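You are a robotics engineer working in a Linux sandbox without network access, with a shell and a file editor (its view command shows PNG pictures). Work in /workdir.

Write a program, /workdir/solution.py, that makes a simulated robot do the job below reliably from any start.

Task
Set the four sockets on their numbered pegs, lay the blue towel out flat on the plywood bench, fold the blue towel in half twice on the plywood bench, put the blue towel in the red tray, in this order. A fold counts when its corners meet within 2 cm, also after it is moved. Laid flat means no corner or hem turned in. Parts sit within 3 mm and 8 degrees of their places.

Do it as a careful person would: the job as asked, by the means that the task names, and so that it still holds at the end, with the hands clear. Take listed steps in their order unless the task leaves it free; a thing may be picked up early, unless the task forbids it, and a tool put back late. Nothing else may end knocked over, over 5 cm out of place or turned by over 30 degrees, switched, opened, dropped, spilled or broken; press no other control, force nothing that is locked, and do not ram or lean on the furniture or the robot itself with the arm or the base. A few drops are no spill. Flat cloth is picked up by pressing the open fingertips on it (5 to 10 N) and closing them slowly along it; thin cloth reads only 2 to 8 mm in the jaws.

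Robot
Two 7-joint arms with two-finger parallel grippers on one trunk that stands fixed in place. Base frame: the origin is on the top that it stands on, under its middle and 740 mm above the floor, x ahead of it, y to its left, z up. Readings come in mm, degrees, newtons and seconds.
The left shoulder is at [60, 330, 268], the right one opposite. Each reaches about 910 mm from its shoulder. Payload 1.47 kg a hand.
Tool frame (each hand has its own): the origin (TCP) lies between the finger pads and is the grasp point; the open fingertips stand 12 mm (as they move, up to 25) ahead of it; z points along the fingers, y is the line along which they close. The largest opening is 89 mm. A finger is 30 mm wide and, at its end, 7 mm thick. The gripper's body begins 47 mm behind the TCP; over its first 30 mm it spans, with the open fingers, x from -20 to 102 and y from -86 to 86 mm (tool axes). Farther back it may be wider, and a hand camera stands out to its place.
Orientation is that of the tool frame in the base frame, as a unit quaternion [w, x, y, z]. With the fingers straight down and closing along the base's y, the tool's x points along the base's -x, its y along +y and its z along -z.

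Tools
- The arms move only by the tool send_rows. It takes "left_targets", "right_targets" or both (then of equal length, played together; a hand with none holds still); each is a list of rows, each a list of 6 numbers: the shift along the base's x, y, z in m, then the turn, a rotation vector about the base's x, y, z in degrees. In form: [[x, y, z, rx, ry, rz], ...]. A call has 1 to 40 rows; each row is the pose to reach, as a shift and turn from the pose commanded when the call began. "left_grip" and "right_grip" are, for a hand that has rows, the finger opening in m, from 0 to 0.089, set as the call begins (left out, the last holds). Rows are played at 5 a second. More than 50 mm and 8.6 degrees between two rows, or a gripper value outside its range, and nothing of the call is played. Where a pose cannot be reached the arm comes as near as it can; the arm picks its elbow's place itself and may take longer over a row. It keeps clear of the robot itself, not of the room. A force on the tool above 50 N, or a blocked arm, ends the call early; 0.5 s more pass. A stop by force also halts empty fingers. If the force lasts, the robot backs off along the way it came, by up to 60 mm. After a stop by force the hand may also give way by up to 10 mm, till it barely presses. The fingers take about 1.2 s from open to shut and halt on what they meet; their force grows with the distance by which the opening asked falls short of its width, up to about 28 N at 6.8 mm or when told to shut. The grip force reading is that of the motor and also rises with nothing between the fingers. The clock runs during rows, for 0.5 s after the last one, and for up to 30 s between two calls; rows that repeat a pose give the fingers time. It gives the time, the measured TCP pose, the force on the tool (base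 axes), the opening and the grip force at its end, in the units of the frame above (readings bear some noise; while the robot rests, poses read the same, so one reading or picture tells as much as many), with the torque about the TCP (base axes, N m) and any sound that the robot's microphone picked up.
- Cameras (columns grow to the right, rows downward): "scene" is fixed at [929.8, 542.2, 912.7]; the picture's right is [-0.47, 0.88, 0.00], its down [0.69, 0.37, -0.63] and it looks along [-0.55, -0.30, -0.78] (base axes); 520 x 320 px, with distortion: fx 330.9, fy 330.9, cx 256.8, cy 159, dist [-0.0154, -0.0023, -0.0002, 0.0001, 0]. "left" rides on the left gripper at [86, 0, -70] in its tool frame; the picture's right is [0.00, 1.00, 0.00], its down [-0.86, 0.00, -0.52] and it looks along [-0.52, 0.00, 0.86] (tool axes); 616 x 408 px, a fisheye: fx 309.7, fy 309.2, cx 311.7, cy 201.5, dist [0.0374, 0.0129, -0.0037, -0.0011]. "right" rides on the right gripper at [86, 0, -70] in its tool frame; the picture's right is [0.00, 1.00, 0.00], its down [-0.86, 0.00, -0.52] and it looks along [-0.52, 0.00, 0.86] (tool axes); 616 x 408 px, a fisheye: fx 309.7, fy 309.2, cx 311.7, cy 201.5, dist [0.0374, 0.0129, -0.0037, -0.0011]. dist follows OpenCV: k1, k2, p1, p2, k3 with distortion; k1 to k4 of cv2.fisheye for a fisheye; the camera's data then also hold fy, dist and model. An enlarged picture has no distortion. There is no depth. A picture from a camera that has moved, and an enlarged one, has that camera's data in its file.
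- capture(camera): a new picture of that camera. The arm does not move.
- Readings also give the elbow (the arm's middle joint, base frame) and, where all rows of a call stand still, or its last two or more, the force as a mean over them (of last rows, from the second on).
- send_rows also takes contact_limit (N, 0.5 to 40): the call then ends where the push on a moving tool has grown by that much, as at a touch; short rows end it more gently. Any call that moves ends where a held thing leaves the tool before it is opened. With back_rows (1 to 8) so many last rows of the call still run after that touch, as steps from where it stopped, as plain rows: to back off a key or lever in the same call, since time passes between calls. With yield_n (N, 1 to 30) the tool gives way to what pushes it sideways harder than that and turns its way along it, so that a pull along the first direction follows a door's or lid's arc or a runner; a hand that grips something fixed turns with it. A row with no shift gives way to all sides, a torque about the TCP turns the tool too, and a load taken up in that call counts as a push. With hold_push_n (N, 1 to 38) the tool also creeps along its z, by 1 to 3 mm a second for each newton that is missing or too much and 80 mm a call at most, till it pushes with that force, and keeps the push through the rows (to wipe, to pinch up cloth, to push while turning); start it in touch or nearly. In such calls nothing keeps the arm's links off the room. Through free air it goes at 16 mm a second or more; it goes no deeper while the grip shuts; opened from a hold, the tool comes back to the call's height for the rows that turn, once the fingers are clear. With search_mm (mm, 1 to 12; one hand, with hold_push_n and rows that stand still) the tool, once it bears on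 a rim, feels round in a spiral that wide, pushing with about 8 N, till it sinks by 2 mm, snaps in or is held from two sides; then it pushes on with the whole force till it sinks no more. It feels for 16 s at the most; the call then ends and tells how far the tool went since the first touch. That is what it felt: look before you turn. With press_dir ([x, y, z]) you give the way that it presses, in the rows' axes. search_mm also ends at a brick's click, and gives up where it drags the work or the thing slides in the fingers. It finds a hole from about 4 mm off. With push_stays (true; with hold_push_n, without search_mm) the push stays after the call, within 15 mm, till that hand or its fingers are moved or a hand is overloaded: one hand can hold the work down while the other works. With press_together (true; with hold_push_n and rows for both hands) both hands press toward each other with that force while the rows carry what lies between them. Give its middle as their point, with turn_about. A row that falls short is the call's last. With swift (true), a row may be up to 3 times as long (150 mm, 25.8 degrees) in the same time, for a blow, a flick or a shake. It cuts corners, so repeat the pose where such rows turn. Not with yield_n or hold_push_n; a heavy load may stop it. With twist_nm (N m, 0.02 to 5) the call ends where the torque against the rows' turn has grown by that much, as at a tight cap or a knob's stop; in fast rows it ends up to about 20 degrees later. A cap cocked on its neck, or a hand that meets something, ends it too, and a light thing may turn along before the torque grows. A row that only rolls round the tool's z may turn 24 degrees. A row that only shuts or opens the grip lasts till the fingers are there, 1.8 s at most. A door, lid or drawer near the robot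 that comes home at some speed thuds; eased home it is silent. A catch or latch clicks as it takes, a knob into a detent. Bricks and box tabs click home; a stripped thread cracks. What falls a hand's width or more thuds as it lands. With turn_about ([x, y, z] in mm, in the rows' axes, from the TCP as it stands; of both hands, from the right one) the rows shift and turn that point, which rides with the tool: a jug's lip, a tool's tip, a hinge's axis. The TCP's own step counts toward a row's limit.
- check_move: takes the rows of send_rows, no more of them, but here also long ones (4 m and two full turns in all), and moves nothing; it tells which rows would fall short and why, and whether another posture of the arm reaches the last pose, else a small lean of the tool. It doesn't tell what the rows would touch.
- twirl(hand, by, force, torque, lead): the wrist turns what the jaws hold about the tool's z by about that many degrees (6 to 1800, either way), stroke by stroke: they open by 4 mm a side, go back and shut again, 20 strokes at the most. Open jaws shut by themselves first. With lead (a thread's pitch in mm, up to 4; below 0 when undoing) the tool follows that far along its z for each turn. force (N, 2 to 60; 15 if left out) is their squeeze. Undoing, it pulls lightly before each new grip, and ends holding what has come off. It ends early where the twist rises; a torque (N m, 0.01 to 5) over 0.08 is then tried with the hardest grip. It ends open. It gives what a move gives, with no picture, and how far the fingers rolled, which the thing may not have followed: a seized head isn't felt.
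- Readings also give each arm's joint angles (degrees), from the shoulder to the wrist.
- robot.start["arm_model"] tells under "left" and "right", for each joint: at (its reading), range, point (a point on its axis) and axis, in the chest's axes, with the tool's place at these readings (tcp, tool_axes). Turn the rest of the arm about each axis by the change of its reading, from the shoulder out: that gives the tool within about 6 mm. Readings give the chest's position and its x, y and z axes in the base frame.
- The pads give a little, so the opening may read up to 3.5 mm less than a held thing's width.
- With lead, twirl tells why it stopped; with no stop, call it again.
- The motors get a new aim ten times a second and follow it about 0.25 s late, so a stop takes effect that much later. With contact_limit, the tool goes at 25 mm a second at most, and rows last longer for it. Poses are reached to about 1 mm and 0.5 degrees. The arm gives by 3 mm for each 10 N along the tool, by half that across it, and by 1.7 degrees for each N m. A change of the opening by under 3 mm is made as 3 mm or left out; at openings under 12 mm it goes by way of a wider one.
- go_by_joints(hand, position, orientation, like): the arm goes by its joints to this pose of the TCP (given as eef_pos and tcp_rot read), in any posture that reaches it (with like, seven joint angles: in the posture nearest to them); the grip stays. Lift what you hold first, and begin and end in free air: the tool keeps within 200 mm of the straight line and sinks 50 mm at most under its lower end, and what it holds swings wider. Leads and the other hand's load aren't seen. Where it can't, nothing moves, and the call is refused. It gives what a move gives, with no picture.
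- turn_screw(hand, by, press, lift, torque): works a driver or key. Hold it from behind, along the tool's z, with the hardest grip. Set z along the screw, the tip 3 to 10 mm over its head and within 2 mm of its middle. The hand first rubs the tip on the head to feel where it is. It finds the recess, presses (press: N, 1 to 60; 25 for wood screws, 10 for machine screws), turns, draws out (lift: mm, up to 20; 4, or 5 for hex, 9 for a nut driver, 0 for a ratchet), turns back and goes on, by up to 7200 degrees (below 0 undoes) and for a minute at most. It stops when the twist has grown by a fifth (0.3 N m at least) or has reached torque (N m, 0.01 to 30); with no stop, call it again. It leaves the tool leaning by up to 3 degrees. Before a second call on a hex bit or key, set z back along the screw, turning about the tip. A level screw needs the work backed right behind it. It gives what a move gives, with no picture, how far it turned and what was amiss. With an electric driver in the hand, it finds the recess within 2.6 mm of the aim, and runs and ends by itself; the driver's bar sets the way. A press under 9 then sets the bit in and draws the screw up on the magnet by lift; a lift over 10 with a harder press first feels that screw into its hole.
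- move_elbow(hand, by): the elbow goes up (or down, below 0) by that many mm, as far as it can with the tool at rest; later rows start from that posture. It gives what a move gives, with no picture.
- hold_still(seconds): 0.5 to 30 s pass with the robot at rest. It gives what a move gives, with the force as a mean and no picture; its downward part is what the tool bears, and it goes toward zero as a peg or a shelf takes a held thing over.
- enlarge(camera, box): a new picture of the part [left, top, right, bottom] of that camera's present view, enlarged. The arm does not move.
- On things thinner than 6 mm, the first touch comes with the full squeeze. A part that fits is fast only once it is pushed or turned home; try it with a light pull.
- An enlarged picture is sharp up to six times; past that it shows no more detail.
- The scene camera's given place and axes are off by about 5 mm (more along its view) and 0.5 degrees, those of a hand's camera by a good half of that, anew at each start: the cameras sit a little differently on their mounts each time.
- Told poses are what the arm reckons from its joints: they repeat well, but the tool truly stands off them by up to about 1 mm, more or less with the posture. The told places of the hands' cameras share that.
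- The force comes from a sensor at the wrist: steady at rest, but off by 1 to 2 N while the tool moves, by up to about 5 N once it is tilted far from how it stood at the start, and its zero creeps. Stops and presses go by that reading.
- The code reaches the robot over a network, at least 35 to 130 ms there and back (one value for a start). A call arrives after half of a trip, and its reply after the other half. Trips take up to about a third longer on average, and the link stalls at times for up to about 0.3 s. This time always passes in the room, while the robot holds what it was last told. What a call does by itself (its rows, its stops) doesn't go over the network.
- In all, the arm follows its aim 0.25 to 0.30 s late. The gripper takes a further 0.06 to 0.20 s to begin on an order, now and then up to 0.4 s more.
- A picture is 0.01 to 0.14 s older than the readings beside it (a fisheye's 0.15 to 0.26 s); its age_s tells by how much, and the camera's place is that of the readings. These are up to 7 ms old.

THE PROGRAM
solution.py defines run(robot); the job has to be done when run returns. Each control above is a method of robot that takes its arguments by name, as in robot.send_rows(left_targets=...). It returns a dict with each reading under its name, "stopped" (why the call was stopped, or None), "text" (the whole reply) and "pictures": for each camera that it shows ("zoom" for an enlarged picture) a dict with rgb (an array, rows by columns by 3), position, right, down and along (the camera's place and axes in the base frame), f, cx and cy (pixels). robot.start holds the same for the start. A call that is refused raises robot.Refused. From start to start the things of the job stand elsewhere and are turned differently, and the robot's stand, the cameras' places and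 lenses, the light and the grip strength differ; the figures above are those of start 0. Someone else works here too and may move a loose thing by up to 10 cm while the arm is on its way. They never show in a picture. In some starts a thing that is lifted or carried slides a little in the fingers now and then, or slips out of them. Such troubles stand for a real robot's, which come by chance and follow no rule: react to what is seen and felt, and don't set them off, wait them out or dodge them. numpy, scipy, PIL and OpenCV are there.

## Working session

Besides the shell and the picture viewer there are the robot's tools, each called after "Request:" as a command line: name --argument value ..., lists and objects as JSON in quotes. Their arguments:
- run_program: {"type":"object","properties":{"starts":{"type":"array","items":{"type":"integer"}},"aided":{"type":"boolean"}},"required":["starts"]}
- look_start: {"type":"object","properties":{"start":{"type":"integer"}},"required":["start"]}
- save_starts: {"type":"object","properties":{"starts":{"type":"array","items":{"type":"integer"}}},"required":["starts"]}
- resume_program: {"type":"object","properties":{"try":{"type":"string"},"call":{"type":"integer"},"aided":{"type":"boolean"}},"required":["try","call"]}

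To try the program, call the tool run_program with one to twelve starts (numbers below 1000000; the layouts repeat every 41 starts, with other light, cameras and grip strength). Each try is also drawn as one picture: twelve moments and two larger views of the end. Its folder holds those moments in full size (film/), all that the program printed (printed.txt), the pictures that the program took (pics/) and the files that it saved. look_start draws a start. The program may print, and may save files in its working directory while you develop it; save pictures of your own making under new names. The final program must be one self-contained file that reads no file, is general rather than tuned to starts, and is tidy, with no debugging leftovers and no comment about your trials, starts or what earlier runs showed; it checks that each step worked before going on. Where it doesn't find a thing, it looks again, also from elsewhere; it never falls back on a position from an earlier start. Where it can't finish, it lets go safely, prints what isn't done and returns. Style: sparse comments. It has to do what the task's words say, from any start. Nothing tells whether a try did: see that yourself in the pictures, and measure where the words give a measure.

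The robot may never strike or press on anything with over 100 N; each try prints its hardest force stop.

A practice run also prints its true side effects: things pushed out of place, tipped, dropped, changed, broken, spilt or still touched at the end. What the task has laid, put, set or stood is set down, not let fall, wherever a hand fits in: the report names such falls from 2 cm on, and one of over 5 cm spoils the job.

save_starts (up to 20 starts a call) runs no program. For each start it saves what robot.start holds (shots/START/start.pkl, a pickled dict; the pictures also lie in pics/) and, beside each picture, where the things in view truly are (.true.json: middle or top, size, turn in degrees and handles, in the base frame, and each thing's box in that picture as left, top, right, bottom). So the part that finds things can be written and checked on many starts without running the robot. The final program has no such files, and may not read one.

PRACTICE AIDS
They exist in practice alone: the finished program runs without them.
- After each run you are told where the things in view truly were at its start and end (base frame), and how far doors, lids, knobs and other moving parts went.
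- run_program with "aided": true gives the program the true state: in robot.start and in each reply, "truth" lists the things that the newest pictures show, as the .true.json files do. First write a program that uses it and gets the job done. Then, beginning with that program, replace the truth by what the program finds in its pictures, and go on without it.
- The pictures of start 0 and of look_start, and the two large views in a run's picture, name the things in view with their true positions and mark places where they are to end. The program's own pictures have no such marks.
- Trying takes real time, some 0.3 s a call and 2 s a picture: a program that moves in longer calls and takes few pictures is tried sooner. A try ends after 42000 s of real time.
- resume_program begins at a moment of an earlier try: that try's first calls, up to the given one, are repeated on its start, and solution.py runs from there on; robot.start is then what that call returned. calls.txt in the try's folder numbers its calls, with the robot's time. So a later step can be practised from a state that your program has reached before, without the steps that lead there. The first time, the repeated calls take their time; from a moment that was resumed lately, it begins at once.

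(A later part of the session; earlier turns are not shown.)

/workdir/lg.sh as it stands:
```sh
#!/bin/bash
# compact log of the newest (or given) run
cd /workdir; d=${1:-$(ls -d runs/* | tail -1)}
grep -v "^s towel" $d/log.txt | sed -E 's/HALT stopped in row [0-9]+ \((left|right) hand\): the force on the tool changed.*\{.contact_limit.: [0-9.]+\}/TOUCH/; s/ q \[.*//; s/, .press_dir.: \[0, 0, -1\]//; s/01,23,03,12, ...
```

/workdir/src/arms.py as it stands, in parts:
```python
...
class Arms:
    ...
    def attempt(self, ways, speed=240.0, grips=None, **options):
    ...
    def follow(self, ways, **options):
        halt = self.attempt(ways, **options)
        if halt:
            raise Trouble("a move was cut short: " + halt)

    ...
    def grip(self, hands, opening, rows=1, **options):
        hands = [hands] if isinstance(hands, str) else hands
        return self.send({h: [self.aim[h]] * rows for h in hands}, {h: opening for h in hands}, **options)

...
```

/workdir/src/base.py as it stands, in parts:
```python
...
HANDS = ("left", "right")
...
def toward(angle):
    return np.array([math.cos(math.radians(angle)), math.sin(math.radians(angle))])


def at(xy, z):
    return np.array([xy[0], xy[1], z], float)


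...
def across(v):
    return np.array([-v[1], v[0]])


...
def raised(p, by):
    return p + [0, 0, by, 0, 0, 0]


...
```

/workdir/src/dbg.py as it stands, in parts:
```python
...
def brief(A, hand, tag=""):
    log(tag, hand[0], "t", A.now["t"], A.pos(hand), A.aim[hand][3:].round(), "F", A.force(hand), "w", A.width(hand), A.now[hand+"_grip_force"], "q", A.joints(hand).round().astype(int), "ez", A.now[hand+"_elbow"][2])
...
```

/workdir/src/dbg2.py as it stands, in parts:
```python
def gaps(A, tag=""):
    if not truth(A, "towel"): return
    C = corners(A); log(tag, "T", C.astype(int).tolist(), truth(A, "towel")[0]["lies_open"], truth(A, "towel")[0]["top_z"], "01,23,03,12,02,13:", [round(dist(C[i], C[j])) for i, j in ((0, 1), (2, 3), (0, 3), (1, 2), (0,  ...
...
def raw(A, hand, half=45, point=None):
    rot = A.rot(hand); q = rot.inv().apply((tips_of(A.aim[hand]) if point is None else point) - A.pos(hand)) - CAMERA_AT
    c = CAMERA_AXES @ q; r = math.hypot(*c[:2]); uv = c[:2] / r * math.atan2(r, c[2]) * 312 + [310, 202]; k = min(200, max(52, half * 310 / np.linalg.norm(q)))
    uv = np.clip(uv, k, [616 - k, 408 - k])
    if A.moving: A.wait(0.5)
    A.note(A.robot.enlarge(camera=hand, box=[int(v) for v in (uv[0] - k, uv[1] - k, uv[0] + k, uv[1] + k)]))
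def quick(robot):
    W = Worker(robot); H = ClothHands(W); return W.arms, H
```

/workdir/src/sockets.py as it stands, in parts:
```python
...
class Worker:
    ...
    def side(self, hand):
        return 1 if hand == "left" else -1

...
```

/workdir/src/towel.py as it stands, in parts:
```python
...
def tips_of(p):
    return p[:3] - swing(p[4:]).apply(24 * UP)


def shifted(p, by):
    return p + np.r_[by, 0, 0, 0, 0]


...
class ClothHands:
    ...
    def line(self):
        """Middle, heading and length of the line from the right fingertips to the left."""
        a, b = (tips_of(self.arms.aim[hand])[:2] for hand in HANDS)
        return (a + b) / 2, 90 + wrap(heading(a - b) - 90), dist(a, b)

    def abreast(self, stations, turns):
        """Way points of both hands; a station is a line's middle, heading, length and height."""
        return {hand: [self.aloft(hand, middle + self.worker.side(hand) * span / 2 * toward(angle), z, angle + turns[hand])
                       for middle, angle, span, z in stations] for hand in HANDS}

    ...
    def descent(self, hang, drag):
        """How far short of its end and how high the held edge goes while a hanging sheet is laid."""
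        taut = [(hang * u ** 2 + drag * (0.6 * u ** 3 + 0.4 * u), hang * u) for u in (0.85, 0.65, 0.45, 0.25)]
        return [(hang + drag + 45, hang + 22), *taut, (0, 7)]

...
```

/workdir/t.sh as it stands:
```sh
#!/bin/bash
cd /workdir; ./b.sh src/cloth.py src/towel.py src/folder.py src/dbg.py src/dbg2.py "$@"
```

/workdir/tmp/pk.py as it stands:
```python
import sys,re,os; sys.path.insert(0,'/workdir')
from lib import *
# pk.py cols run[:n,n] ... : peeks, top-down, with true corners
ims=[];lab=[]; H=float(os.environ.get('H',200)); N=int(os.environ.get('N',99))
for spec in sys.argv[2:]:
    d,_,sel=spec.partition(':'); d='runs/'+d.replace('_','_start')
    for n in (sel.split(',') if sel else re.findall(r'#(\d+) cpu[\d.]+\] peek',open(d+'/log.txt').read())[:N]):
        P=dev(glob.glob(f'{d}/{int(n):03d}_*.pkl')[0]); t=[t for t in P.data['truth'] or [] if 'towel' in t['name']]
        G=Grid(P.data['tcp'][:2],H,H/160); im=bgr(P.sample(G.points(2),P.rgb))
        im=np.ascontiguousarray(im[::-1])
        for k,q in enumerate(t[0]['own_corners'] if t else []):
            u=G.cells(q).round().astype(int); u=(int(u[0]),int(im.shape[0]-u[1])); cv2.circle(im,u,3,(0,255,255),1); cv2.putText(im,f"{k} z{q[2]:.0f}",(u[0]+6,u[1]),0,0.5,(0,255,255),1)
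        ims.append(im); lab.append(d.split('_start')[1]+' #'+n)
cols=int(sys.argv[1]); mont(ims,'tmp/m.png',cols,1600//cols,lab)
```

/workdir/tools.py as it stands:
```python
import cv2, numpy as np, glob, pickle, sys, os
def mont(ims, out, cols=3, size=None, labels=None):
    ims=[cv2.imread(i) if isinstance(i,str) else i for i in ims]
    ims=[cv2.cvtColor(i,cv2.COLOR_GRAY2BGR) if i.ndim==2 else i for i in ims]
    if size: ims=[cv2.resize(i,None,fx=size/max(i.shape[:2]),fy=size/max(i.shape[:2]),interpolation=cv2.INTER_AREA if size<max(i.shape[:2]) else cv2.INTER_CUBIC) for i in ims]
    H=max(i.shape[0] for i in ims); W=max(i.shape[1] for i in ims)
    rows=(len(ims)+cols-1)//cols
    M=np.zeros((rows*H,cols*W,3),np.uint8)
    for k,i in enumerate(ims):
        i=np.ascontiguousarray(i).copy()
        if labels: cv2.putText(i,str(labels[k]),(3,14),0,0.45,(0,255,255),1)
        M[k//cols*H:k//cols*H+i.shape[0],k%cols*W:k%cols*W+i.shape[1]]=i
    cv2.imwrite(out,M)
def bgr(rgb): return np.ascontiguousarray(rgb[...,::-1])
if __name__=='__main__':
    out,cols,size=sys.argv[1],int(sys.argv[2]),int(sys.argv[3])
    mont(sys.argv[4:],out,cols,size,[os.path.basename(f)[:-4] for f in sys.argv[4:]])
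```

View /workdir/tmp/m.png

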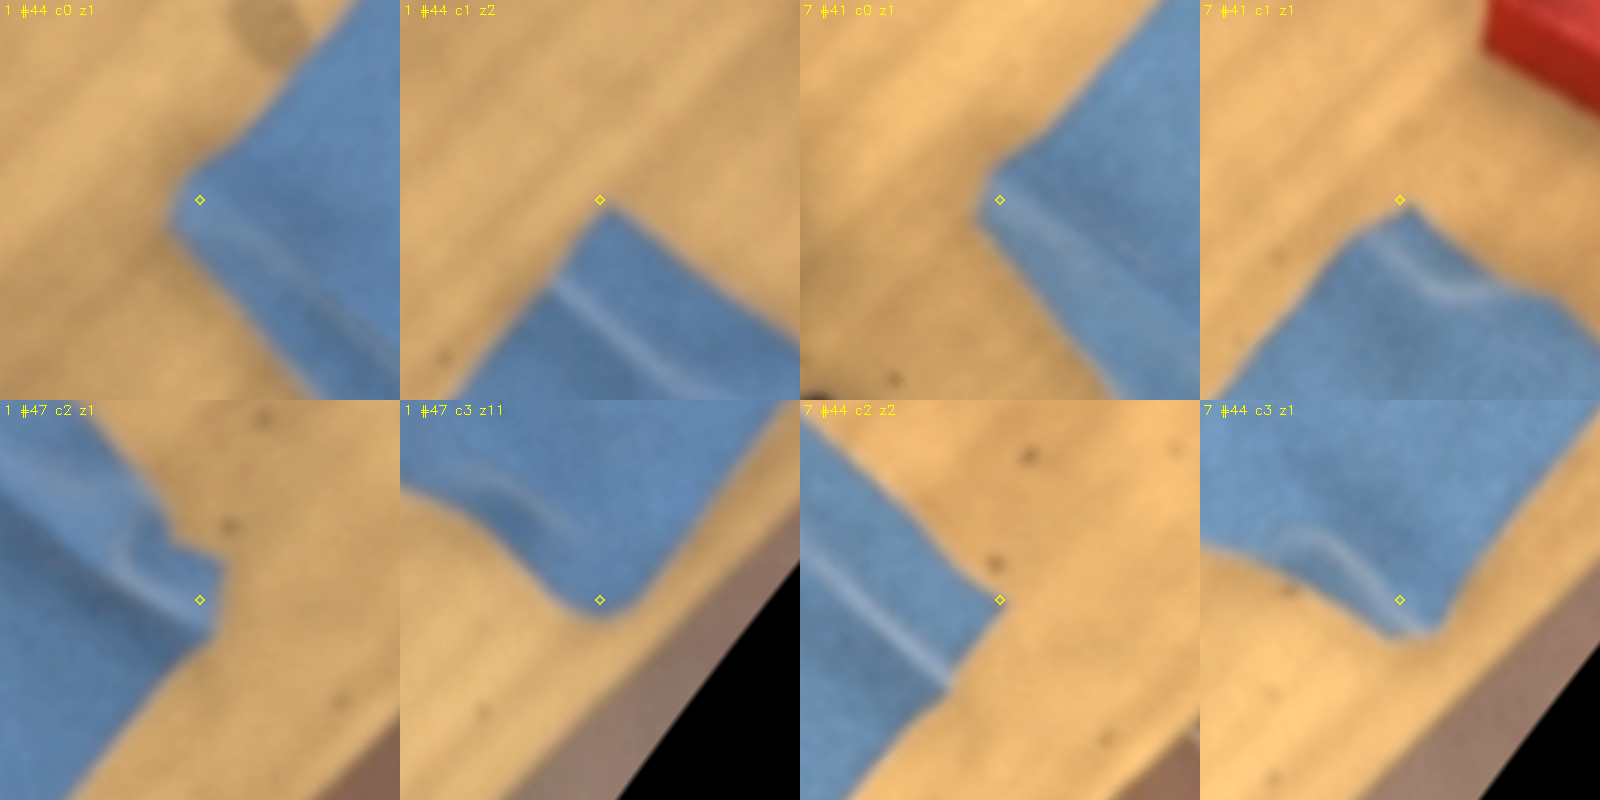

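```bash
cd /workdir && for i in 23 24 25 26 27 33 34 35 36 37 38; do echo "=== e$i"; cat exp/e$i.py | cut -c1-260; done
```

```text
=== e23
def run(robot):
    W = Worker(robot); A = W.arms; H = ClothHands(W)
    snap(A, (300, 0, 0), 250)
    W.park("right"); hand = "left"
    trials = [(36, 7, 0), (36, 10, 0), (60, 7, 0), (60, 10, 0), (36, 14, 0), (50, 10, 90), (36, 7, 90), (80, 10, 0), (25, 10, 0), (50, 5, 0)]
    e = unit(corners(A)[2, :2] - corners(A)[1, :2]); inward = -across(e)
    for n, (opening, force, turn) in enumerate(trials):
        C = corners(A); pair = ((0, 1), (2, 3))[n % 2]; along = e * (1, -1)[n % 2]
        c = C[list(pair), :2].mean(0)
        xy = c + (opening / 2 + 12) * along + 20 * inward if turn == 0 else c + 22 * along + (opening / 2 + 8) * inward
        p = pose(xy, fingertip(opening), A.easy_yaw(hand, xy, heading(along) + turn + 90, 180))
        A.move(hand, *A.way(hand, raised(p, 16), 90), grip=opening)
        A.attempt({hand: [raised(p, -5)]}, contact_limit=4)
        A.grip(hand, 0, rows=2, hold_push_n=force, press_dir=[0, 0, -1])
        w = A.width(hand); p = A.aim[hand]
        A.move(hand, raised(p, 70), speed=100); snap(A, at(xy, 30), 120)
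        log("TRIAL", opening, force, turn, "w", w, A.width(hand), "z", corners(A)[list(pair), 2], "gap", dist(*corners(A)[list(pair)]))
        A.move(hand, raised(p, 4), speed=100); A.grip(hand, 40); A.move(hand, raised(p, 70)); snap(A, at(xy, 0), 120)
        log("TRIAL   after", dist(*corners(A)[list(pair)]))
=== e24
def run(robot):
    W = Worker(robot); A = W.arms
    snap(A, (300, 0, 0), 250)
    Q = np.array([(476, 8), (220, 146), (112, -40), (369, -186)], float)
    spots = [(0, 0.5), (1, 0.45), (3, 0.55), (0, 0.15), (0, 0.85)]
    for (side, t), (opening, force, inset) in zip(spots, TRIALS):
        a, b = Q[side], Q[(side + 1) % 4]; inward = across(unit(b - a))
        xy = a + t * (b - a) + inset * inward
        opts = [(A.strain(h, p), h, p) for h in HANDS for p in [pose(xy, fingertip(opening), A.easy_yaw(h, xy, heading(-inward)))]]
        c, hand, p = min(opts, key=lambda o: o[0])
        if c == math.inf: log("TRIAL skip"); continue
        W.park(other(hand))
        A.move(hand, *A.way(hand, raised(p, 16), 130), grip=opening)
        A.attempt({hand: [raised(p, -5)]}, contact_limit=4)
        A.grip(hand, 0, rows=2, hold_push_n=force, press_dir=[0, 0, -1])
        w = A.width(hand); p = A.aim[hand]; f = A.force(hand)[2]
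        A.move(hand, raised(p, 50), speed=100); A.wait(0.5)
        A.note(robot.enlarge(camera=hand, box=[212, 170, 412, 370]))
        log("TRIAL", hand, side, t, opening, force, inset, "F", f, "z", p[2].round(1), "w", w, A.width(hand), A.now[hand + "_grip_force"])
        A.move(hand, raised(p, 4), speed=100); A.grip(hand, 40); A.move(hand, raised(p, 70))
    snap(A, (300, 0, 0), 250)
=== e25
def run(robot):
    F = start_towel(robot); A = F.arms
    F.creases = [toward(240)]; F.sizes.append((292, 225))
    F.fold(F.look()); F.look()
=== e26
def run(robot):
    W = Worker(robot); A = W.arms
    for h in HANDS: W.park(h)
    snap(A, (300, 0, 0), 250); C = corners(A); mid = C.mean(0)
    def see(hand, c):
        inward = unit(mid - c)[:2]; yaw = A.easy_yaw(hand, c, heading(inward) + 90, 180)
        A.move(hand, *A.way(hand, pitched(c[:2] + 50 * toward(yaw), 90, yaw, -15), 130), grip=89); A.wait(0.5)
        P = Picture(A.note(robot.capture(camera=hand))["pictures"][hand]); u, v = P.project(at(c[:2] + 15 * inward, 0))
        A.note(robot.enlarge(camera=hand, box=[int(k) for k in (u - 70, v - 70, u + 70, v + 70)])); gaps(A, "SEE")
    for k in (1, 3):
        c = C[k]; hand = "left" if c[1] > 0 else "right"; inward = unit(mid - c)[:2]
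        for inset, secs in (((14, 0), (14, 20), (28, 0), (20, 0)) if k == 1 else ((12, 0), (12, 0), (12, 20), (24, 0))):
            p = pose(c[:2] + inset * inward, 25, A.easy_yaw(hand, c, heading(inward) + 90, 180))
            A.move(hand, *A.way(hand, raised(p, 30), 100), grip=0); A.attempt({hand: [raised(p, -5)]}, contact_limit=12)
            f = A.force(hand)
            if secs: A.wait(secs)
            A.move(hand, raised(p, 60)); log("SEE press", k, inset, secs, f)
            see(hand, c)
        W.park(hand)
=== e27
def run(robot):
    F = start_towel(robot); A = F.arms
    F.creases = [toward(250), toward(160)]
    F.stow(F.look()); F.look()
=== e33
def close(F, hand, half=45):
    A = F.arms; return F.eyes.zoom(hand, tips_of(A.aim[hand]), half)
def run(robot):
    F = start_towel(robot); A = F.arms; H = F.hands; SNAP[0] = False
    s = F.look(); C = corners(A)[:, :2]
    tips = [s.tip_near(C[k], 30) for k in (2, 3)]
    H.take(H.pairings(*[Spot.on(s, t.xy + d * t.inward, heading(t.inward) + 90) for t, d in zip(tips, (22, 30))]))
    for h in HANDS: close(F, h)
    body = np.sign(across(toward(H.line()[1])) @ (s.middle - tips[0].xy))
    H.hoist(310, 440); snap(A, at(H.line()[0], 200), 280)
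    for h in HANDS: close(F, h)
    rel = H.release
    def release():
        for h in HANDS: close(F, h)
        A.grip(HANDS, 30)
        for h in HANDS: close(F, h)
        H.holding = set(); A.follow({h: [raised(A.aim[h], 40)] for h in HANDS})
        for h in HANDS: close(F, h, 70)
    H.release = release
    F.lay([(225, -16), (225, 278), (-225, 278), (-225, -16)], 70, lambda place, side: 999 * (side == body))
    F.look()
=== e34
def run(robot):
    A, H = quick(robot)
    for h in HANDS: raw(A, h)
    for z in (15, 60):
        A.follow({h: [raised(A.aim[h], z)] for h in HANDS})
        for h in HANDS: raw(A, h); brief(A, h)
        gaps(A)
=== e35
def scoop2(A, jobs):
    """jobs: hand -> (edge point, inward, outward camera direction, bite)"""
    P, O = {}, {}
    for h, (xy, n, cam, bite) in jobs.items():
        O[h] = bite + 7; yaw = A.easy_yaw(h, xy, heading(cam))
        P[h] = on_tips(xy + (bite - O[h] / 2) * n, 0, yaw, LEAN * n)
        A.move(h, *A.way(h, raised(P[h], 16), 90), grip=O[h])
        A.attempt({h: [raised(P[h], -5)]}, contact_limit=4)
        P[h] = raised(A.aim[h], -2)
    A.follow({h: [P[h]] for h in jobs})
    steps = 5
    for k in range(1, steps + 1):
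        o = {h: 0 if k == steps else O[h] + (12 - O[h]) * k / (steps - 1) for h in jobs}
        A.send({h: [raised(shifted(P[h], (O[h] - max(o[h], 6)) / 2 * jobs[h][1]), fingertip(o[h]) - fingertip(O[h]))] for h in jobs}, o)
    ws = {h: [A.width(h)] for h in jobs}
    for h in jobs: raw(A, h)
    for k in range(3):
        jam = [h for h in jobs if A.width(h) > 5.8]
        if not jam: break
        A.grip(jam, 20); A.grip(jam, 0)
        for h in jam: ws[h].append(A.width(h))
    base = {h: A.aim[h].copy() for h in jobs}
    A.follow({h: [raised(shifted(base[h], 25 * jobs[h][1]), 45)] for h in jobs}, speed=100)
    for h in jobs: raw(A, h, 60); log("RES", h, jobs[h][3], ws[h], A.width(h))
    gaps(A, "RES")
    A.follow({h: [raised(base[h], 3)] for h in jobs}, speed=100)
    A.grip(list(jobs), 26)
    A.follow({h: [raised(shifted(base[h], -(jobs[h][3] + 16) * jobs[h][1]), 1.5), raised(shifted(base[h], -(jobs[h][3] + 16) * jobs[h][1]), 70)] for h in jobs}, speed=70)
def run(robot):
    A, H = quick(robot)
    for h in HANDS: A.withdraw(h, 120)
    A.note(robot.capture(camera="scene")); C = corners(A)[:, :2]
    K = {"left": C[2:].mean(0), "right": C[:2].mean(0)}
    n = unit(K["right"] - K["left"]); N = {"left": n, "right": -n}; e = across(n); e *= -np.sign(e[0])   # e: toward the crease
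    for s, b in TRIALS:
        scoop2(A, {h: (K[h] + s * e, N[h], -e, b[i]) for i, h in enumerate(HANDS)})
=== e36
def square(sheet, xy, n, e):
    """corner near xy whose sides run along n and e"""
    local = (sheet.line - xy) @ np.array([n, e]).T
    near = abs(local).max(1) < 60
    return xy + n * local[near & (abs(local[:, 1] - 24) < 14), 0].min() + e * local[near & (abs(local[:, 0] - 28) < 18), 1].min()
def mom(A, h, tag): log("   ", tag, h[0], A.pos(h), "F", A.force(h), "M", np.array(A.now[h + "_moment"]) * 100, "w", A.width(h))
def scoop3(A, P, n, O):
    for h in P:
        A.move(h, raised(P[h], 14)); A.attempt({h: [raised(P[h], -5)]}, contact_limit=4); mom(A, h, "touch")
        P[h] = raised(A.aim[h], -PRESS)
    A.follow({h: [P[h]] for h in P})
    for h in P: mom(A, h, "press")
    for o in (*np.linspace(O, 12, 6)[1:], 0):
        A.send({h: [raised(shifted(P[h], (O - max(o, 6)) / 2 * n), fingertip(o) - fingertip(O))] for h in P}, {h: o for h in P})
        pass
    for k in range(2):
        jam = [h for h in P if A.width(h) > 5.8]
        if jam: A.grip(jam, 20); A.grip(jam, 0); log("reclosed", [A.width(h) for h in jam])
def run(robot):
    F = start_towel(robot); A = F.arms; H = F.hands; SNAP[0] = False
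    s = F.look(); C = s.corners(); T0 = corners(A)[:, :2]
    O = BITE + MARGIN; opts = []
    for i, j, i2, j2 in ((0, 3, 1, 2), (1, 2, 0, 3)):
        n = unit(C[i2] + C[j2] - C[i] - C[j]); e = across(n); e *= np.sign(e @ (C[j] - C[i]))
        def spot(c, c2, d, n=n):
            off = (BITE - O / 2) * n + (SIDE if min(dist(c, t) for t in T0) < 50 else SIDE2) * d; c = square(s, c, n, d)
            sp = Spot(c + off, heading(n), lambda seen: square(seen, c, n, d) + off, layers=4, thinnest=1.0); sp.opening = O
            sp.span = square(s, c2, -n, d) - c; sp.n = n; sp.c = c; sp.off = off
            return sp
        for cost, g in H.pairings(spot(C[i], C[i2], e), spot(C[j], C[j2], -e)):
            if all(abs(p[4:]).sum() < 1 for p, _ in g.values()):
                opts.append((cost + sum(H.toil(h, shifted(p, 255 * n)) for h, (p, sp) in g.items()), g))
    opts = sorted((o for o in opts if o[0] < 1e9), key=lambda o: o[0]); log("opts", [round(o[0], 1) for o in opts])
    for _, g in opts:
        if H.approach(g): break
    P = {}
    for h, (p, sp) in g.items():
        xy = sp.update(H.glance(h, p)); n = sp.n
        log("RES corner", h, (xy - sp.off).round(1), "overhead", sp.c.round(1), "true rel (n,e)", [((t - xy + sp.off) @ np.array([n, across(n)]).T).round() for t in T0 if dist(t, xy) < 60], "span", sp.span @ np.array([n, across(n)]).T)
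        P[h] = shifted(p, xy - sp.xy) + np.r_[0, 0, 0, 0, TILT * n]
    A.follow({h: [H.hover(P[h])] for h in HANDS})
    scoop3(A, P, n, O)
    start = {h: A.aim[h].copy() for h in HANDS}; T = {h: tips_of(start[h])[:2] for h in HANDS}
    for h in HANDS: raw(A, h)
    side = np.mean([g[h][1].span for h in HANDS], 0) @ across(n) * across(n)
    D = {h: (g[h][1].span @ n - 2 * BITE + EXTRA) * n + side for h in HANDS}
    def st(u, z, lean, more=0): return {h: [on_tips(T[h] + u * D[h] + more * n, z, start[h][3], -lean * n)] for h in HANDS}
    for u, z, lean in ((0.08, 35, 0), (0.26, 72, 0), (0.5, 85, LEAN / 2), (0.74, 70, LEAN), (0.92, 35, LEAN), (1, ZEND, LEAN)):
        A.follow(st(u, z, lean), speed=110)
        if u in (0.5, 1):
            if u == 1:
                for h in HANDS: raw(A, h, 60)
            gaps(A, f"RES u{u}")
    H.holding = set(); A.grip(HANDS, GAP)
    for h in HANDS: raw(A, h, 60)
    A.follow(st(1, ZS, LEAN, GAP / 2 + BITE - 9), speed=50)
    for h in HANDS: raw(A, h, 60)
    gaps(A, "RES swept")
    if PAT:
        A.follow(st(1, ZS, 0, GAP / 2 + BITE - 9), speed=50)
        for h in HANDS: A.attempt({h: [raised(A.aim[h], -14)]}, contact_limit=6)
    A.follow({h: [raised(A.aim[h], 60)] for h in HANDS}, speed=100)
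    for h in HANDS: raw(A, h, 60, at(tips_of(A.aim[h]), 0))
    gaps(A, "RES end")
    F.creases = [n, n]; F.look()
=== e37
def mom(A, h, tag): log("   ", tag, h[0], A.pos(h), "F", A.force(h), "M", np.array(A.now[h + "_moment"]) * 100, "w", A.width(h))
def scoop3(A, h, p, n, O):
    A.move(h, raised(p, 14)); A.attempt({h: [raised(p, -5)]}, contact_limit=4); mom(A, h, "touch")
    p = raised(A.aim[h], -PRESS); A.move(h, p)
    for o in (*np.linspace(O, 12, 6)[1:], 0):
        A.send({h: [raised(shifted(p, (O - max(o, 6)) / 2 * n), fingertip(o) - fingertip(O))]}, {h: o})
    log("RES width", A.width(h))
    for k in range(2):
        if A.width(h) > 5.8: A.grip(h, 20); A.grip(h, 0); log("RES reclosed", A.width(h))
def run(robot):
    F = start_towel(robot); A = F.arms; H = F.hands; SNAP[0] = False
    s = F.look(); T0 = corners(A)[:, :2]
    sides = s.corners().reshape(2, 2, 2)
    if dist(sides[0].mean(0), T0.mean(0)) < 100: sides = sides[::-1]
    d = unit((sides[1] - sides[0]).mean(0)); O = BITE + MARGIN
    m = across(d) * SENSE
    a = F.middle_spot(sides[0], d, 14, 90, layers=2)
    b = F.middle_spot(sides[1], -d, BITE - O / 2, 0, layers=4, thinnest=1); b.opening = O
    def upd(seen):
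        ok = [c for c in sides[1] if min([99] + [dist(c, x) for x in seen.hidden]) > 40]
        sh = [s.slide(seen, c) for c in ok]; log("RES slide", sh)
        return seen.nearest(sides[1].mean(0) + np.mean(sh, 0)) - (BITE - O / 2) * d
    b.update = upd
    opts = sorted(((c, g) for c, g in H.pairings(a, b)), key=lambda o: o[0])
    for _, g in opts:
        if H.approach(g): break
    for h, (p, sp) in sorted(g.items(), key=lambda kv: kv[1][1] is a):
        xy = sp.update(H.glance(h, p))
        if sp is b:
            log("RES off middle", (xy - T0.mean(0)) @ m, [round((t - xy) @ d + O / 2) for t in T0])
            p = shifted(p, xy - sp.xy - OFF * m) + np.r_[0, 0, 0, 0, -TILT * d]; A.move(h, H.hover(p)); scoop3(A, h, p, -d, O); H.holding.add(h); hb = h
        else:
            p = shifted(p, xy - sp.xy); A.move(h, H.hover(p)); H.pinch(h, p, sp); log("RES crease width", A.width(h))
    for h in HANDS: raw(A, h)
    span = H.line()[2]; mid, ang, _ = H.line(); ang = 90 + wrap(heading(d) - 90, 180)
    start = {h: A.aim[h].copy() for h in HANDS}; T = {h: tips_of(start[h])[:2] for h in HANDS}
    def st(t, z): return {h: [on_tips(T[h] + t * m, z, start[h][3], start[h][4:])] for h in HANDS}
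    hang = 134; END = 100
    A.follow(st(0, hang + 30), speed=100); gaps(A, "RES hang"); snap(A, (*mid, 90), 160)
    for back, z in H.descent(hang, DRAG)[1:]:
        A.follow(st(END - back, max(z, 11)), speed=100)
    gaps(A, "RES laid")
    for h in HANDS: raw(A, h, 70)
    H.release()
    for h in HANDS: raw(A, h, 90, at(tips_of(A.aim[h])[:2] - 60 * m, 0))
    F.near = mid; F.creases = [m, m]; F.look()
=== e38
def mom(A, h, tag): log("   ", tag, h[0], A.pos(h), "F", A.force(h), "M", np.array(A.now[h + "_moment"]) * 100, "w", A.width(h))
def scoop3(A, h, p, n, O):
    A.move(h, raised(p, 14)); A.attempt({h: [raised(p, -5)]}, contact_limit=4); mom(A, h, "touch")
    p = raised(A.aim[h], -PRESS); A.move(h, p)
    for o in (*np.linspace(O, 12, 6)[1:], 0):
        A.send({h: [raised(shifted(p, (O - max(o, 6)) / 2 * n), fingertip(o) - fingertip(O))]}, {h: o})
    log("RES width", A.width(h))
    for k in range(2):
        if A.width(h) > 5.8: A.grip(h, 20); A.grip(h, 0); log("RES reclosed", A.width(h))
def rel(A, tag, o, n, e):
    if truth(A, "towel"): log("RES", tag, [np.r_[(c[:2] - o) @ n, (c[:2] - o) @ e, c[2]].round().astype(int).tolist() for c in corners(A)], "max", round(spatial.distance.pdist(corners(A)).max()))
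def run(robot):
    F = start_towel(robot); A = F.arms; H = F.hands; SNAP[0] = False
    s = F.look(); C = s.corners(); T0 = corners(A)[:, :2]
    O = BITE + MARGIN; opts = []
    if dist(C[:2].mean(0), T0.mean(0)) > 100: C = C[::-1]       # 0, 1: open side
    for i, j, i2, j2 in ((0, 3, 1, 2), (1, 2, 0, 3)):
        n = unit(C[i2] + C[j2] - C[i] - C[j]); e = across(n); e *= np.sign(e @ (C[j] - C[i]))
        edge = s.nearest(C[i] + SIDE * e); far = s.nearest(edge + 292 * n)
        sp = Spot(edge + (BITE - O / 2) * n, heading(n), lambda seen, edge=edge, n=n: seen.nearest(edge) + (BITE - O / 2) * n, layers=4, thinnest=1); sp.opening = O
        sp.info = n, e, (far - edge) @ n, C[i2]
        for h in HANDS:
            for cost, p in H.pinches(h, sp):
                if abs(p[4:]).sum() < 1: opts.append((cost + H.toil(h, shifted(p, 255 * n)) + toward(p[3]) @ e * -2 + END * i, h, p, sp))
    for cost, h, p, sp in sorted(opts, key=lambda o: o[0]):
        F.worker.park(other(h))
        if H.approach({h: (p, sp)}): break
    n, e, span, o = sp.info; o = min(T0, key=lambda t: dist(t, o))
    p = shifted(p, sp.update(H.glance(h, p)) - sp.xy) + np.r_[0, 0, 0, 0, TILT * n]; A.move(h, H.hover(p)); scoop3(A, h, p, n, O)
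    start = A.aim[h].copy(); T = tips_of(start)[:2]; raw(A, h, 120)
    D = (span - 2 * BITE + EXTRA) * n
    def st(u, z, lean, more=0): return on_tips(T + u * D + more * n, z, start[3], -lean * n)
    A.move(h, st(0.08, 35, 0), st(0.26, 72, 0), st(0.5, 85, LEAN / 2), speed=110); raw(A, h, 150); rel(A, "top", o, n, e)
    A.move(h, st(0.74, 70, LEAN), st(0.92, 35, LEAN), st(1, ZEND + LEAN / 5, LEAN), speed=110); raw(A, h, 150); rel(A, "down", o, n, e)
    A.grip(h, GAP); raw(A, h, 150); rel(A, "open", o, n, e)
    A.move(h, st(1, ZS + LEAN / 5, LEAN, GAP / 2 + BITE - 12), speed=50); raw(A, h, 150); rel(A, "swept", o, n, e)
    if PAT:
        A.move(h, st(1, ZS, 0, GAP / 2 + BITE - 12), speed=50); A.attempt({h: [raised(A.aim[h], -14)]}, contact_limit=6)
    A.move(h, raised(A.aim[h], 80), speed=100); raw(A, h, 150, at(tips_of(A.aim[h]), 0)); rel(A, "end", o, n, e)
    F.creases = [n, n]; F.look()
```

```bash
cd /workdir && cat > exp/e41.py <<'EOF'
INWARD = 16
def run(robot):
    A, H = quick(robot)
    for h in HANDS: H.holding[h] = None
    turns = H.turns(); _, _, span = H.line()
    end, angle = np.array([280., 180.]), 50; e = toward(angle); n = across(e)
    def see(tag):
        for h in HANDS: raw(A, h, 55); brief(A, h, tag)
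        gaps(A, tag)
    see("hang")
    st = [(end - back * n, angle, span - 3, z) for back, z in H.descent(278, 70)][:-1]
    st += [(end - 14 * n, angle, span - 3, 30)]
    A.follow(H.abreast(st, turns), speed=110); see("low")
    A.follow(H.abreast([(end - 4 * n, angle, span - 3 - 2 * INWARD * 0.6, 14), (end, angle, span - 3 - 2 * INWARD, 5)], turns), speed=60); see("landed")
    for h in HANDS: A.attempt({h: [raised(A.aim[h], -12)]}, contact_limit=4)
    for h in HANDS: A.grip(h, 40, rows=2, hold_push_n=6, press_dir=[0, 0, -1])
    see("unpinched")
    A.follow({h: [shifted(A.aim[h], H.worker.side(h) * (INWARD + 20) * e)] for h in HANDS}, speed=40); see("drawn")
    A.follow({h: [raised(A.aim[h], 50)] for h in HANDS}, speed=100)
    for h in HANDS: raw(A, h, 70, at(tips_of(A.aim[h]), 0))
    gaps(A, "end")
EOF
./t.sh exp/e41.py; cat z.sh last.sh show.sh; cat lib.py
```

```text
#!/bin/bash
# z.sh cols size : zooms of the newest run
cd /workdir; d=${3:-$(ls -d runs/* | tail -1)}; ./lg.sh $d; python3 tools.py tmp/m.png $1 $2 $(ls $d/pics/*zoom.png) ${LAST:+$(ls $d/pics/*.png | tail -1)}
#!/bin/bash
# folders of the newest run
n=$(ls /workdir/runs | sort -n | tail -1 | cut -d_ -f1)
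ls -d /workdir/runs/${n}_* | sort -V
#!/bin/bash
# show.sh [cols size dir] : montage of a run's pictures (own: from pkl), and its short log
cd /workdir; d=${3:-$(ls -d runs/* | tail -1)}; echo $d; tail -1 $d/calls.txt
python3 tools.py tmp/m.png ${1:-4} ${2:-400} $(ls $d/pics/*.png | grep -v _scene | tail -n +${FROM:-1} | head -${MAX:-24})
grep -vE "^    ?\{|^     \{|HALT stopped in row .{1,3} \((left|right) hand\): the force on the tool changed|^s towel" $d/log.txt | uniq | cut -c1-${W:-190} | tail -${TAIL:-45}
import sys,pickle,json,glob,os,time
for _f in os.environ.get('MODS','base arms edges eyes things bench sockets cloth towel folder').split():
    if os.path.exists(f'/workdir/src/{_f}.py'): exec(compile(open(f'/workdir/src/{_f}.py').read(),f'/workdir/src/{_f}.py','exec'))
from tools import *
np.set_printoptions(suppress=True,precision=2,linewidth=220)
def load(f):
    d=pickle.load(open(f,'rb')); return Picture(d)
def survey(folder,n=6):
    Ps=[load(f) for f in sorted(glob.glob(folder+'/*.pkl'))[:n]]
    E=Eyes(None)
    for h in HANDS: E.learn(h,[P for P in Ps if P.data['hand']==h])
    T={}
    for P in Ps:
        for t in P.data['truth'] or []: T[t['name']+('t' if 'top' in t else '')]=t
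    return E,[E.develop(P.data['hand'],P) for P in Ps],T
def dev(f):
    P=load(f); E=Eyes(None); h=P.data['hand']; E.error[h]=P.data['error']; E.wood[h]=P.data['wood']; return E.develop(h,P)
NAMES=[n+' millimetre socket' for n in ('thirteen','seventeen','nineteen','twenty-four')]
def true_pegs(T):
    b=T['plywood bencht']; e=toward(b['yaw']); return np.array([np.array(b['top'][:2])-402*e+(-140+(k-1.5)*52)*across(e) for k in range(4)])
```

Request:
resume_program --try "065_start1" --call 245 --aided true

```text
start 1: the program ran to its end; ended at 377 s after 25 calls; force stops 0; side effects: none; picture: runs/066_start1/film.png
truly, at the start (base frame, mm): thirteen millimetre socket middle [214.0, 53.0, 19.0], turned 105.0 degrees; seventeen millimetre socket middle [307.0, 3.0, 19.0], turned -24.0 degrees; nineteen millimetre socket middle [269.0, -128.0, 19.0], turned 45.0 degrees; twenty-four millimetre socket middle [165.0, 97.0, 19.0], turned -89.0 degrees; blue towel middle [378.0, 228.0, 15.0], its own corners [[322.0, 214.0, 1.0], [474.0, 193.0, 1.0], [456.0, 256.0, 13.0], [237.0, 257.0, 1.0]], 25% lying open; plywood bench top [318.0, 247.0, 0.0], turned 45.0 degrees; red tray top [630.0, 457.0, 4.0], turned 27.0 degrees; red tray middle [630.0, 457.0, 15.0], turned 27.0 degrees
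truly, at the end (base frame, mm): thirteen millimetre socket middle [188.0, -191.0, 31.0], turned 135.0 degrees; seventeen millimetre socket middle [151.0, -154.0, 31.0], turned -45.0 degrees; nineteen millimetre socket middle [115.0, -117.0, 31.0], turned 45.0 degrees; twenty-four millimetre socket middle [78.0, -80.0, 31.0], turned -45.0 degrees; blue towel middle [379.0, 107.0, 2.0], its own corners [[123.0, 29.0, 1.0], [419.0, 373.0, 3.0], [576.0, 132.0, 2.0], [351.0, -148.0, 9.0]], 93% lying open; plywood bench top [318.0, 247.0, 0.0], turned 45.0 degrees; red tray top [630.0, 457.0, 4.0], turned 27.0 degrees; red tray middle [630.0, 457.0, 15.0], turned 27.0 degrees
```

```bash
cd /workdir && TAIL=60 W=150 ./z.sh 4 400
```

```text
hang l t 355.4 [687.2 64.4 324.8] [-41. 14. -5.] F [-1.2 -1.6 -0.5] w 2.1 27.8
hang r t 355.4 [ 469.4 -204.9 322.8] [-41. 0. 0.] F [ 1.7 2.3 -0.1] w 2.5 28.0
hang T [[447, -203, 272], [698, 92, 281], [729, 70, 49], [469, -261, 66]] 0.22 310.0 [387, 421, 215, 235, 451, 473]
low l t 362.6 [401.7 303.5 54.4] [-41. 0. -0.] F [ 0.2 0.1 -0.3] w 2.1 28.3
low r t 362.6 [180. 39.1 54.5] [-41. 0. 0.] F [ 0.8 0.9 -0.2] w 2.5 27.8
low T [[159, 44, 3], [399, 334, 9], [577, 128, 6], [351, -160, 9]] 0.85 42.0 [376, 366, 280, 272, 426, 496]
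landed l t 365.0 [380.7 300.8 31.3] [-41. 0. -0.] F [ 0.3 0.4 -0.1] w 2.1 27.3
landed r t 365.0 [179. 59.8 31. ] [-41. 0. 0.] F [1.1 0.2 0.1] w 2.5 27.9
landed T [[147, 51, 1], [385, 334, 1], [572, 132, 6], [345, -155, 9]] 0.86 19.0 [370, 366, 286, 275, 433, 491]
 TOUCH l t 366.2 [380.9 300. 27.4] [-41. 0. -0.] F [0.5 0.6 1.5] w 2.1 28.1
 TOUCH r t 367.4 [178.7 60.1 26.7] [-41. 0. -0.] F [0.5 0.2 1.3] w 2.5 27.9
 {'left': 40} {'hold_push_n': 6} l t 369.0 [381.5 299.7 26.1] [-41. 0. -0.] F [ 0. -0.1 1.5] w 40.5 0.4
 {'right': 40} {'hold_push_n': 6} r t 370.8 [179.3 60.1 25.8] [-41. -0. -0.] F [ 0.3 -0.8 3.9] w 39.5 0.3
unpinched l t 371.8 [381.4 299.8 26.1] [-41. 0. -0.] F [ 0.4 -0.5 2. ] w 40.5 0.5
unpinched r t 371.8 [179.3 60.1 25.8] [-41. -0. -0.] F [ 0.5 -0.8 4. ] w 39.5 0.0
unpinched T [[138, 42, 1], [404, 346, 2], [571, 132, 6], [344, -154, 9]] 0.88 23.0 [404, 365, 284, 271, 442, 504]
drawn l t 374.6 [403.8 327.1 25.8] [-41. 0. -0.] F [-0.3 -0.5 1.9] w 40.1 0.1
drawn r t 374.6 [157.1 33.7 25.8] [-41. -0. -0.] F [2.2 1.9 3.5] w 39.5 0.3
drawn T [[121, 20, 1], [418, 368, 12], [575, 132, 3], [351, -151, 10]] 0.93 17.0 [458, 361, 287, 284, 468, 523]
end T [[123, 29, 1], [419, 373, 3], [576, 132, 2], [351, -148, 9]] 0.93 20.0 [454, 359, 289, 288, 465, 525]
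```

View /workdir/tmp/m.png

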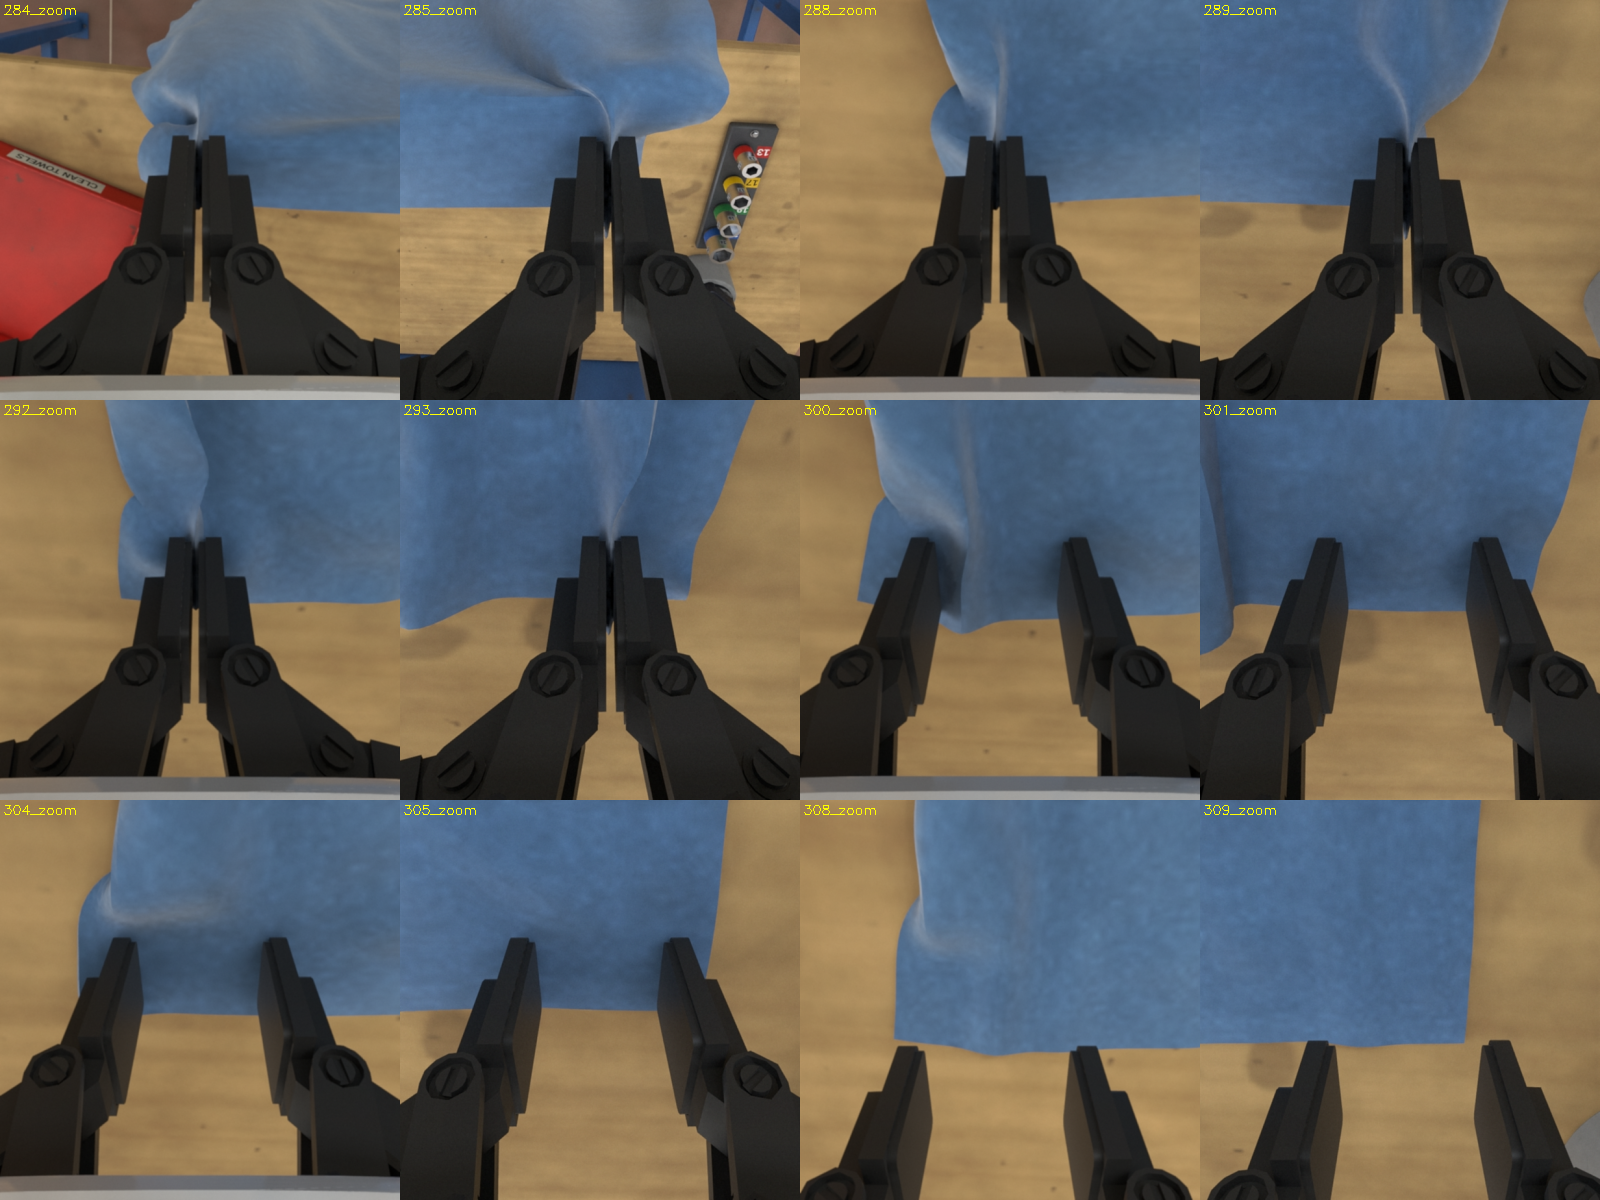

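```bash
cd /workdir && for s in 0 1 12 17 21 26 38 6 7; do echo "== $s"; grep -A8 "STEP take_peak" runs/065_start$s/log.txt | grep -E "peek|PEEK|hems|TROUBLE" | cut -c1-330; done; for s in 0 1 12 17 21 26 38 6 7; do grep -A8 "STEP take_peak" runs/065_start$s/log.txt | grep -oE "#[0-9]+ cpu[0-9.]+\] peek" | sed -E "s/#([0-9]+).*/065_$s:\1/"; done | tr '\n' ' ' > tmp/l.txt; H=300 python3 tmp/pk.py 4 $(cat tmp/l.txt)
```

```text
== 0
[377.0 #38 cpu0.2] peek  -> (Sheet(area 45.1 box 303x275 hid 493 ([443. -18.] a123 f10) ([428. 186.] a99 f11) ([399. 223.] a78 f21) ([254. 263.] a81 f12) ([192.   3.] a112 f6) ([349. -78.] a132 f12)), (Tip([428. 186.] a99 f11)))
   PEEK T [[452, -51, 5], [350, 365, 1], [429, 188, 1], [237, -91, 17]] 0.58 25.0 01,23,03,12,02,13: [428, 339, 219, 194, 240, 470]
[377.0 #38 cpu0.0] hems  -> ()
== 1
[287.0 #39 cpu0.2] peek  -> (Sheet(area 54.7 box 386x298 hid 459 ([305. -24.] a138 f18) ([554. 218.] a91 f2) ([328. 399.] a93 f6) ([294. 350.] a81 f14) ([236. 267.] a73 f10) ([227. -12.] a95 f2)), (Tip([554. 218.] a91 f2), Tip([328. 399.] a93 f6)))
   PEEK T [[393, 34, 4], [325, 402, 5], [556, 219, 3], [265, -83, 1]] 0.62 24.0 01,23,03,12,02,13: [374, 419, 173, 295, 247, 489]
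[287.0 #39 cpu0.0] hems  -> (Hem([554. 218.] 141 free 284), Hem([554. 218.] -136 free 347), Hem([328. 399.] -38 free 284))
== 12
[268.5 #32 cpu0.2] peek  -> (Sheet(area 48.7 box 303x280 hid 498 ([414.   9.] a137 f13) ([512.  66.] a97 f14) ([264. 324.] a83 f9) ([227.  52.] a98 f3)), ())
   PEEK T [[386, 306, 1], [254, -13, 1], [520, 56, 9], [353, 431, 1]] 0.62 24.0 01,23,03,12,02,13: [345, 411, 129, 275, 284, 455]
[268.5 #32 cpu0.0] hems  -> ()
== 17
[660.8 #54] TROUBLE in take_peak: the towel is not in sight
[660.8 #54] TROUBLE in gather: the towel is not in sight
TROUBLE end late
== 21
[601.8 #49 cpu0.2] peek  -> (Sheet(area 46.9 box 305x292 hid 258 ([ 461. -135.] a90 f5) ([479. 189.] a163 f31) ([444. 218.] a96 f12) ([214.  63.] a91 f3)), (Tip([479. 189.] a163 f31), Tip([444. 218.] a96 f12), Tip([214.  63.] a91 f3)))
   PEEK T [[286, -116, 2], [438, 222, 1], [212, 62, 6], [456, -253, 1]] 0.58 20.0 01,23,03,12,02,13: [371, 398, 218, 277, 193, 475]
[601.8 #49 cpu0.0] hems  -> (Hem([214.  63.] -55 free 170), Hem([214.  63.] 32 free 226))
== 26
[339.6 #39 cpu0.2] peek  -> (Sheet(area 47.4 box 300x275 hid 420 ([473. 107.] a109 f17) ([225. 350.] a93 f12) ([187.  90.] a93 f4) ([373.  44.] a139 f14)), ())
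   PEEK T [[482, 89, 3], [289, 479, 1], [401, 339, 1], [222, -3, 6]] 0.6 27.0 01,23,03,12,02,13: [435, 386, 276, 179, 263, 487]
[339.6 #39 cpu0.0] hems  -> ()
[777.5 #61 cpu0.2] peek  -> (Sheet(area 53.7 box 398x296 hid 426 ([289.  71.] a132 f19) ([375. 127.] a141 f29) ([512. 324.] a93 f3) ([289. 512.] a89 f11) ([248. 437.] a98 f6) ([221. 348.] a90 f10) ([204.  86.] a99 f9)), (Tip([375. 127.] a141 f29), Tip([512. 324.] a93 f3), Tip([289. 512.] a89 f11)))
   PEEK T [[204, 16, 1], [514, 323, 6], [294, 510, 10], [379, 128, 1]] 0.62 25.0 01,23,03,12,02,13: [436, 391, 208, 289, 502, 237]
== 38
[418.0 #40 cpu0.2] peek  -> (Sheet(area 30.2 box 299x184 hid 373 ([ 327. -267.] a75 f13) ([ 470. -168.] a90 f2) ([366.  53.] a91 f2) ([248.  20.] a89 f2) ([ 269. -170.] a133 f28)), (Tip([248.  20.] a89 f2), Tip([ 269. -170.] a133 f28)))
   PEEK T [[242, 19, 1], [368, -341, 1], [263, -170, 3], [522, 102, 4]] 0.59 22.0 01,23,03,12,02,13: [381, 376, 292, 201, 190, 469]
[418.0 #40 cpu0.0] hems  -> (Hem([248.  20.] -75 free 170), Hem([248.  20.] 16 free 117))
== 6
[334.9 #36 cpu0.2] peek  -> (Sheet(area 47.7 box 363x295 hid 537 ([ 371. -448.] a169 f31) ([ 447. -402.] a75 f9) ([ 403. -247.] a125 f24) ([ 285. -129.] a138 f16) ([ 198. -129.] a94 f3) ([ 155. -415.] a96 f8) ([ 212. -514.] a4 f33)), (Tip([ 371. -448.] a169 f31), Tip([ 447. -402.] a75 f9), Tip([ 403. -247.] a125 f24), Tip([ 212.
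   PEEK T [[404, -246, 1], [236, -514, 12], [440, -408, 1], [216, -79, 8]] 0.48 65.0 01,23,03,12,02,13: [316, 398, 252, 230, 166, 435]
[334.9 #36 cpu0.0] hems  -> (Hem([ 447. -402.] 122 free 118), Hem([ 447. -402.] -149 free 94))
== 7
[307.7 #36 cpu0.2] peek  -> (Sheet(area 55.4 box 407x294 hid 437 ([282. -45.] a142 f14) ([399.  18.] a138 f31) ([545. 209.] a92 f2) ([327. 396.] a93 f6) ([297. 369.] a130 f22) ([282. 325.] a105 f10) ([244. 240.] a98 f7) ([221. -34.] a94 f2)), (Tip([399.  18.] a138 f31), Tip([545. 209.] a92 f2), Tip([327. 396.] a93 f6), Tip([297.
   PEEK T [[400, 16, 2], [326, 396, 7], [546, 212, 1], [220, -76, 2]] 0.61 27.0 01,23,03,12,02,13: [387, 435, 202, 287, 244, 484]
[307.7 #36 cpu0.0] hems  -> (Hem([545. 209.] 139 free 281), Hem([545. 209.] -134 free 224), Hem([327. 396.] -40 free 280))
[656.7 #55 cpu0.2] peek  -> (Sheet(area 46.4 box 297x287 hid 353 ([369. -70.] a133 f12) ([492.  -0.] a89 f3) ([387. 212.] a108 f14) ([242. 238.] a101 f9) ([206. -33.] a94 f3)), (Tip([492.  -0.] a89 f3)))
   PEEK T [[495, 2, 6], [338, 326, 11], [370, 210, 1], [236, -120, 10]] 0.55 33.0 01,23,03,12,02,13: [360, 356, 286, 121, 243, 458]
[656.7 #55 cpu0.0] hems  -> (Hem([492.  -0.] 119 free 193), Hem([492.  -0.] -151 free 141))
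TROUBLE end late
```

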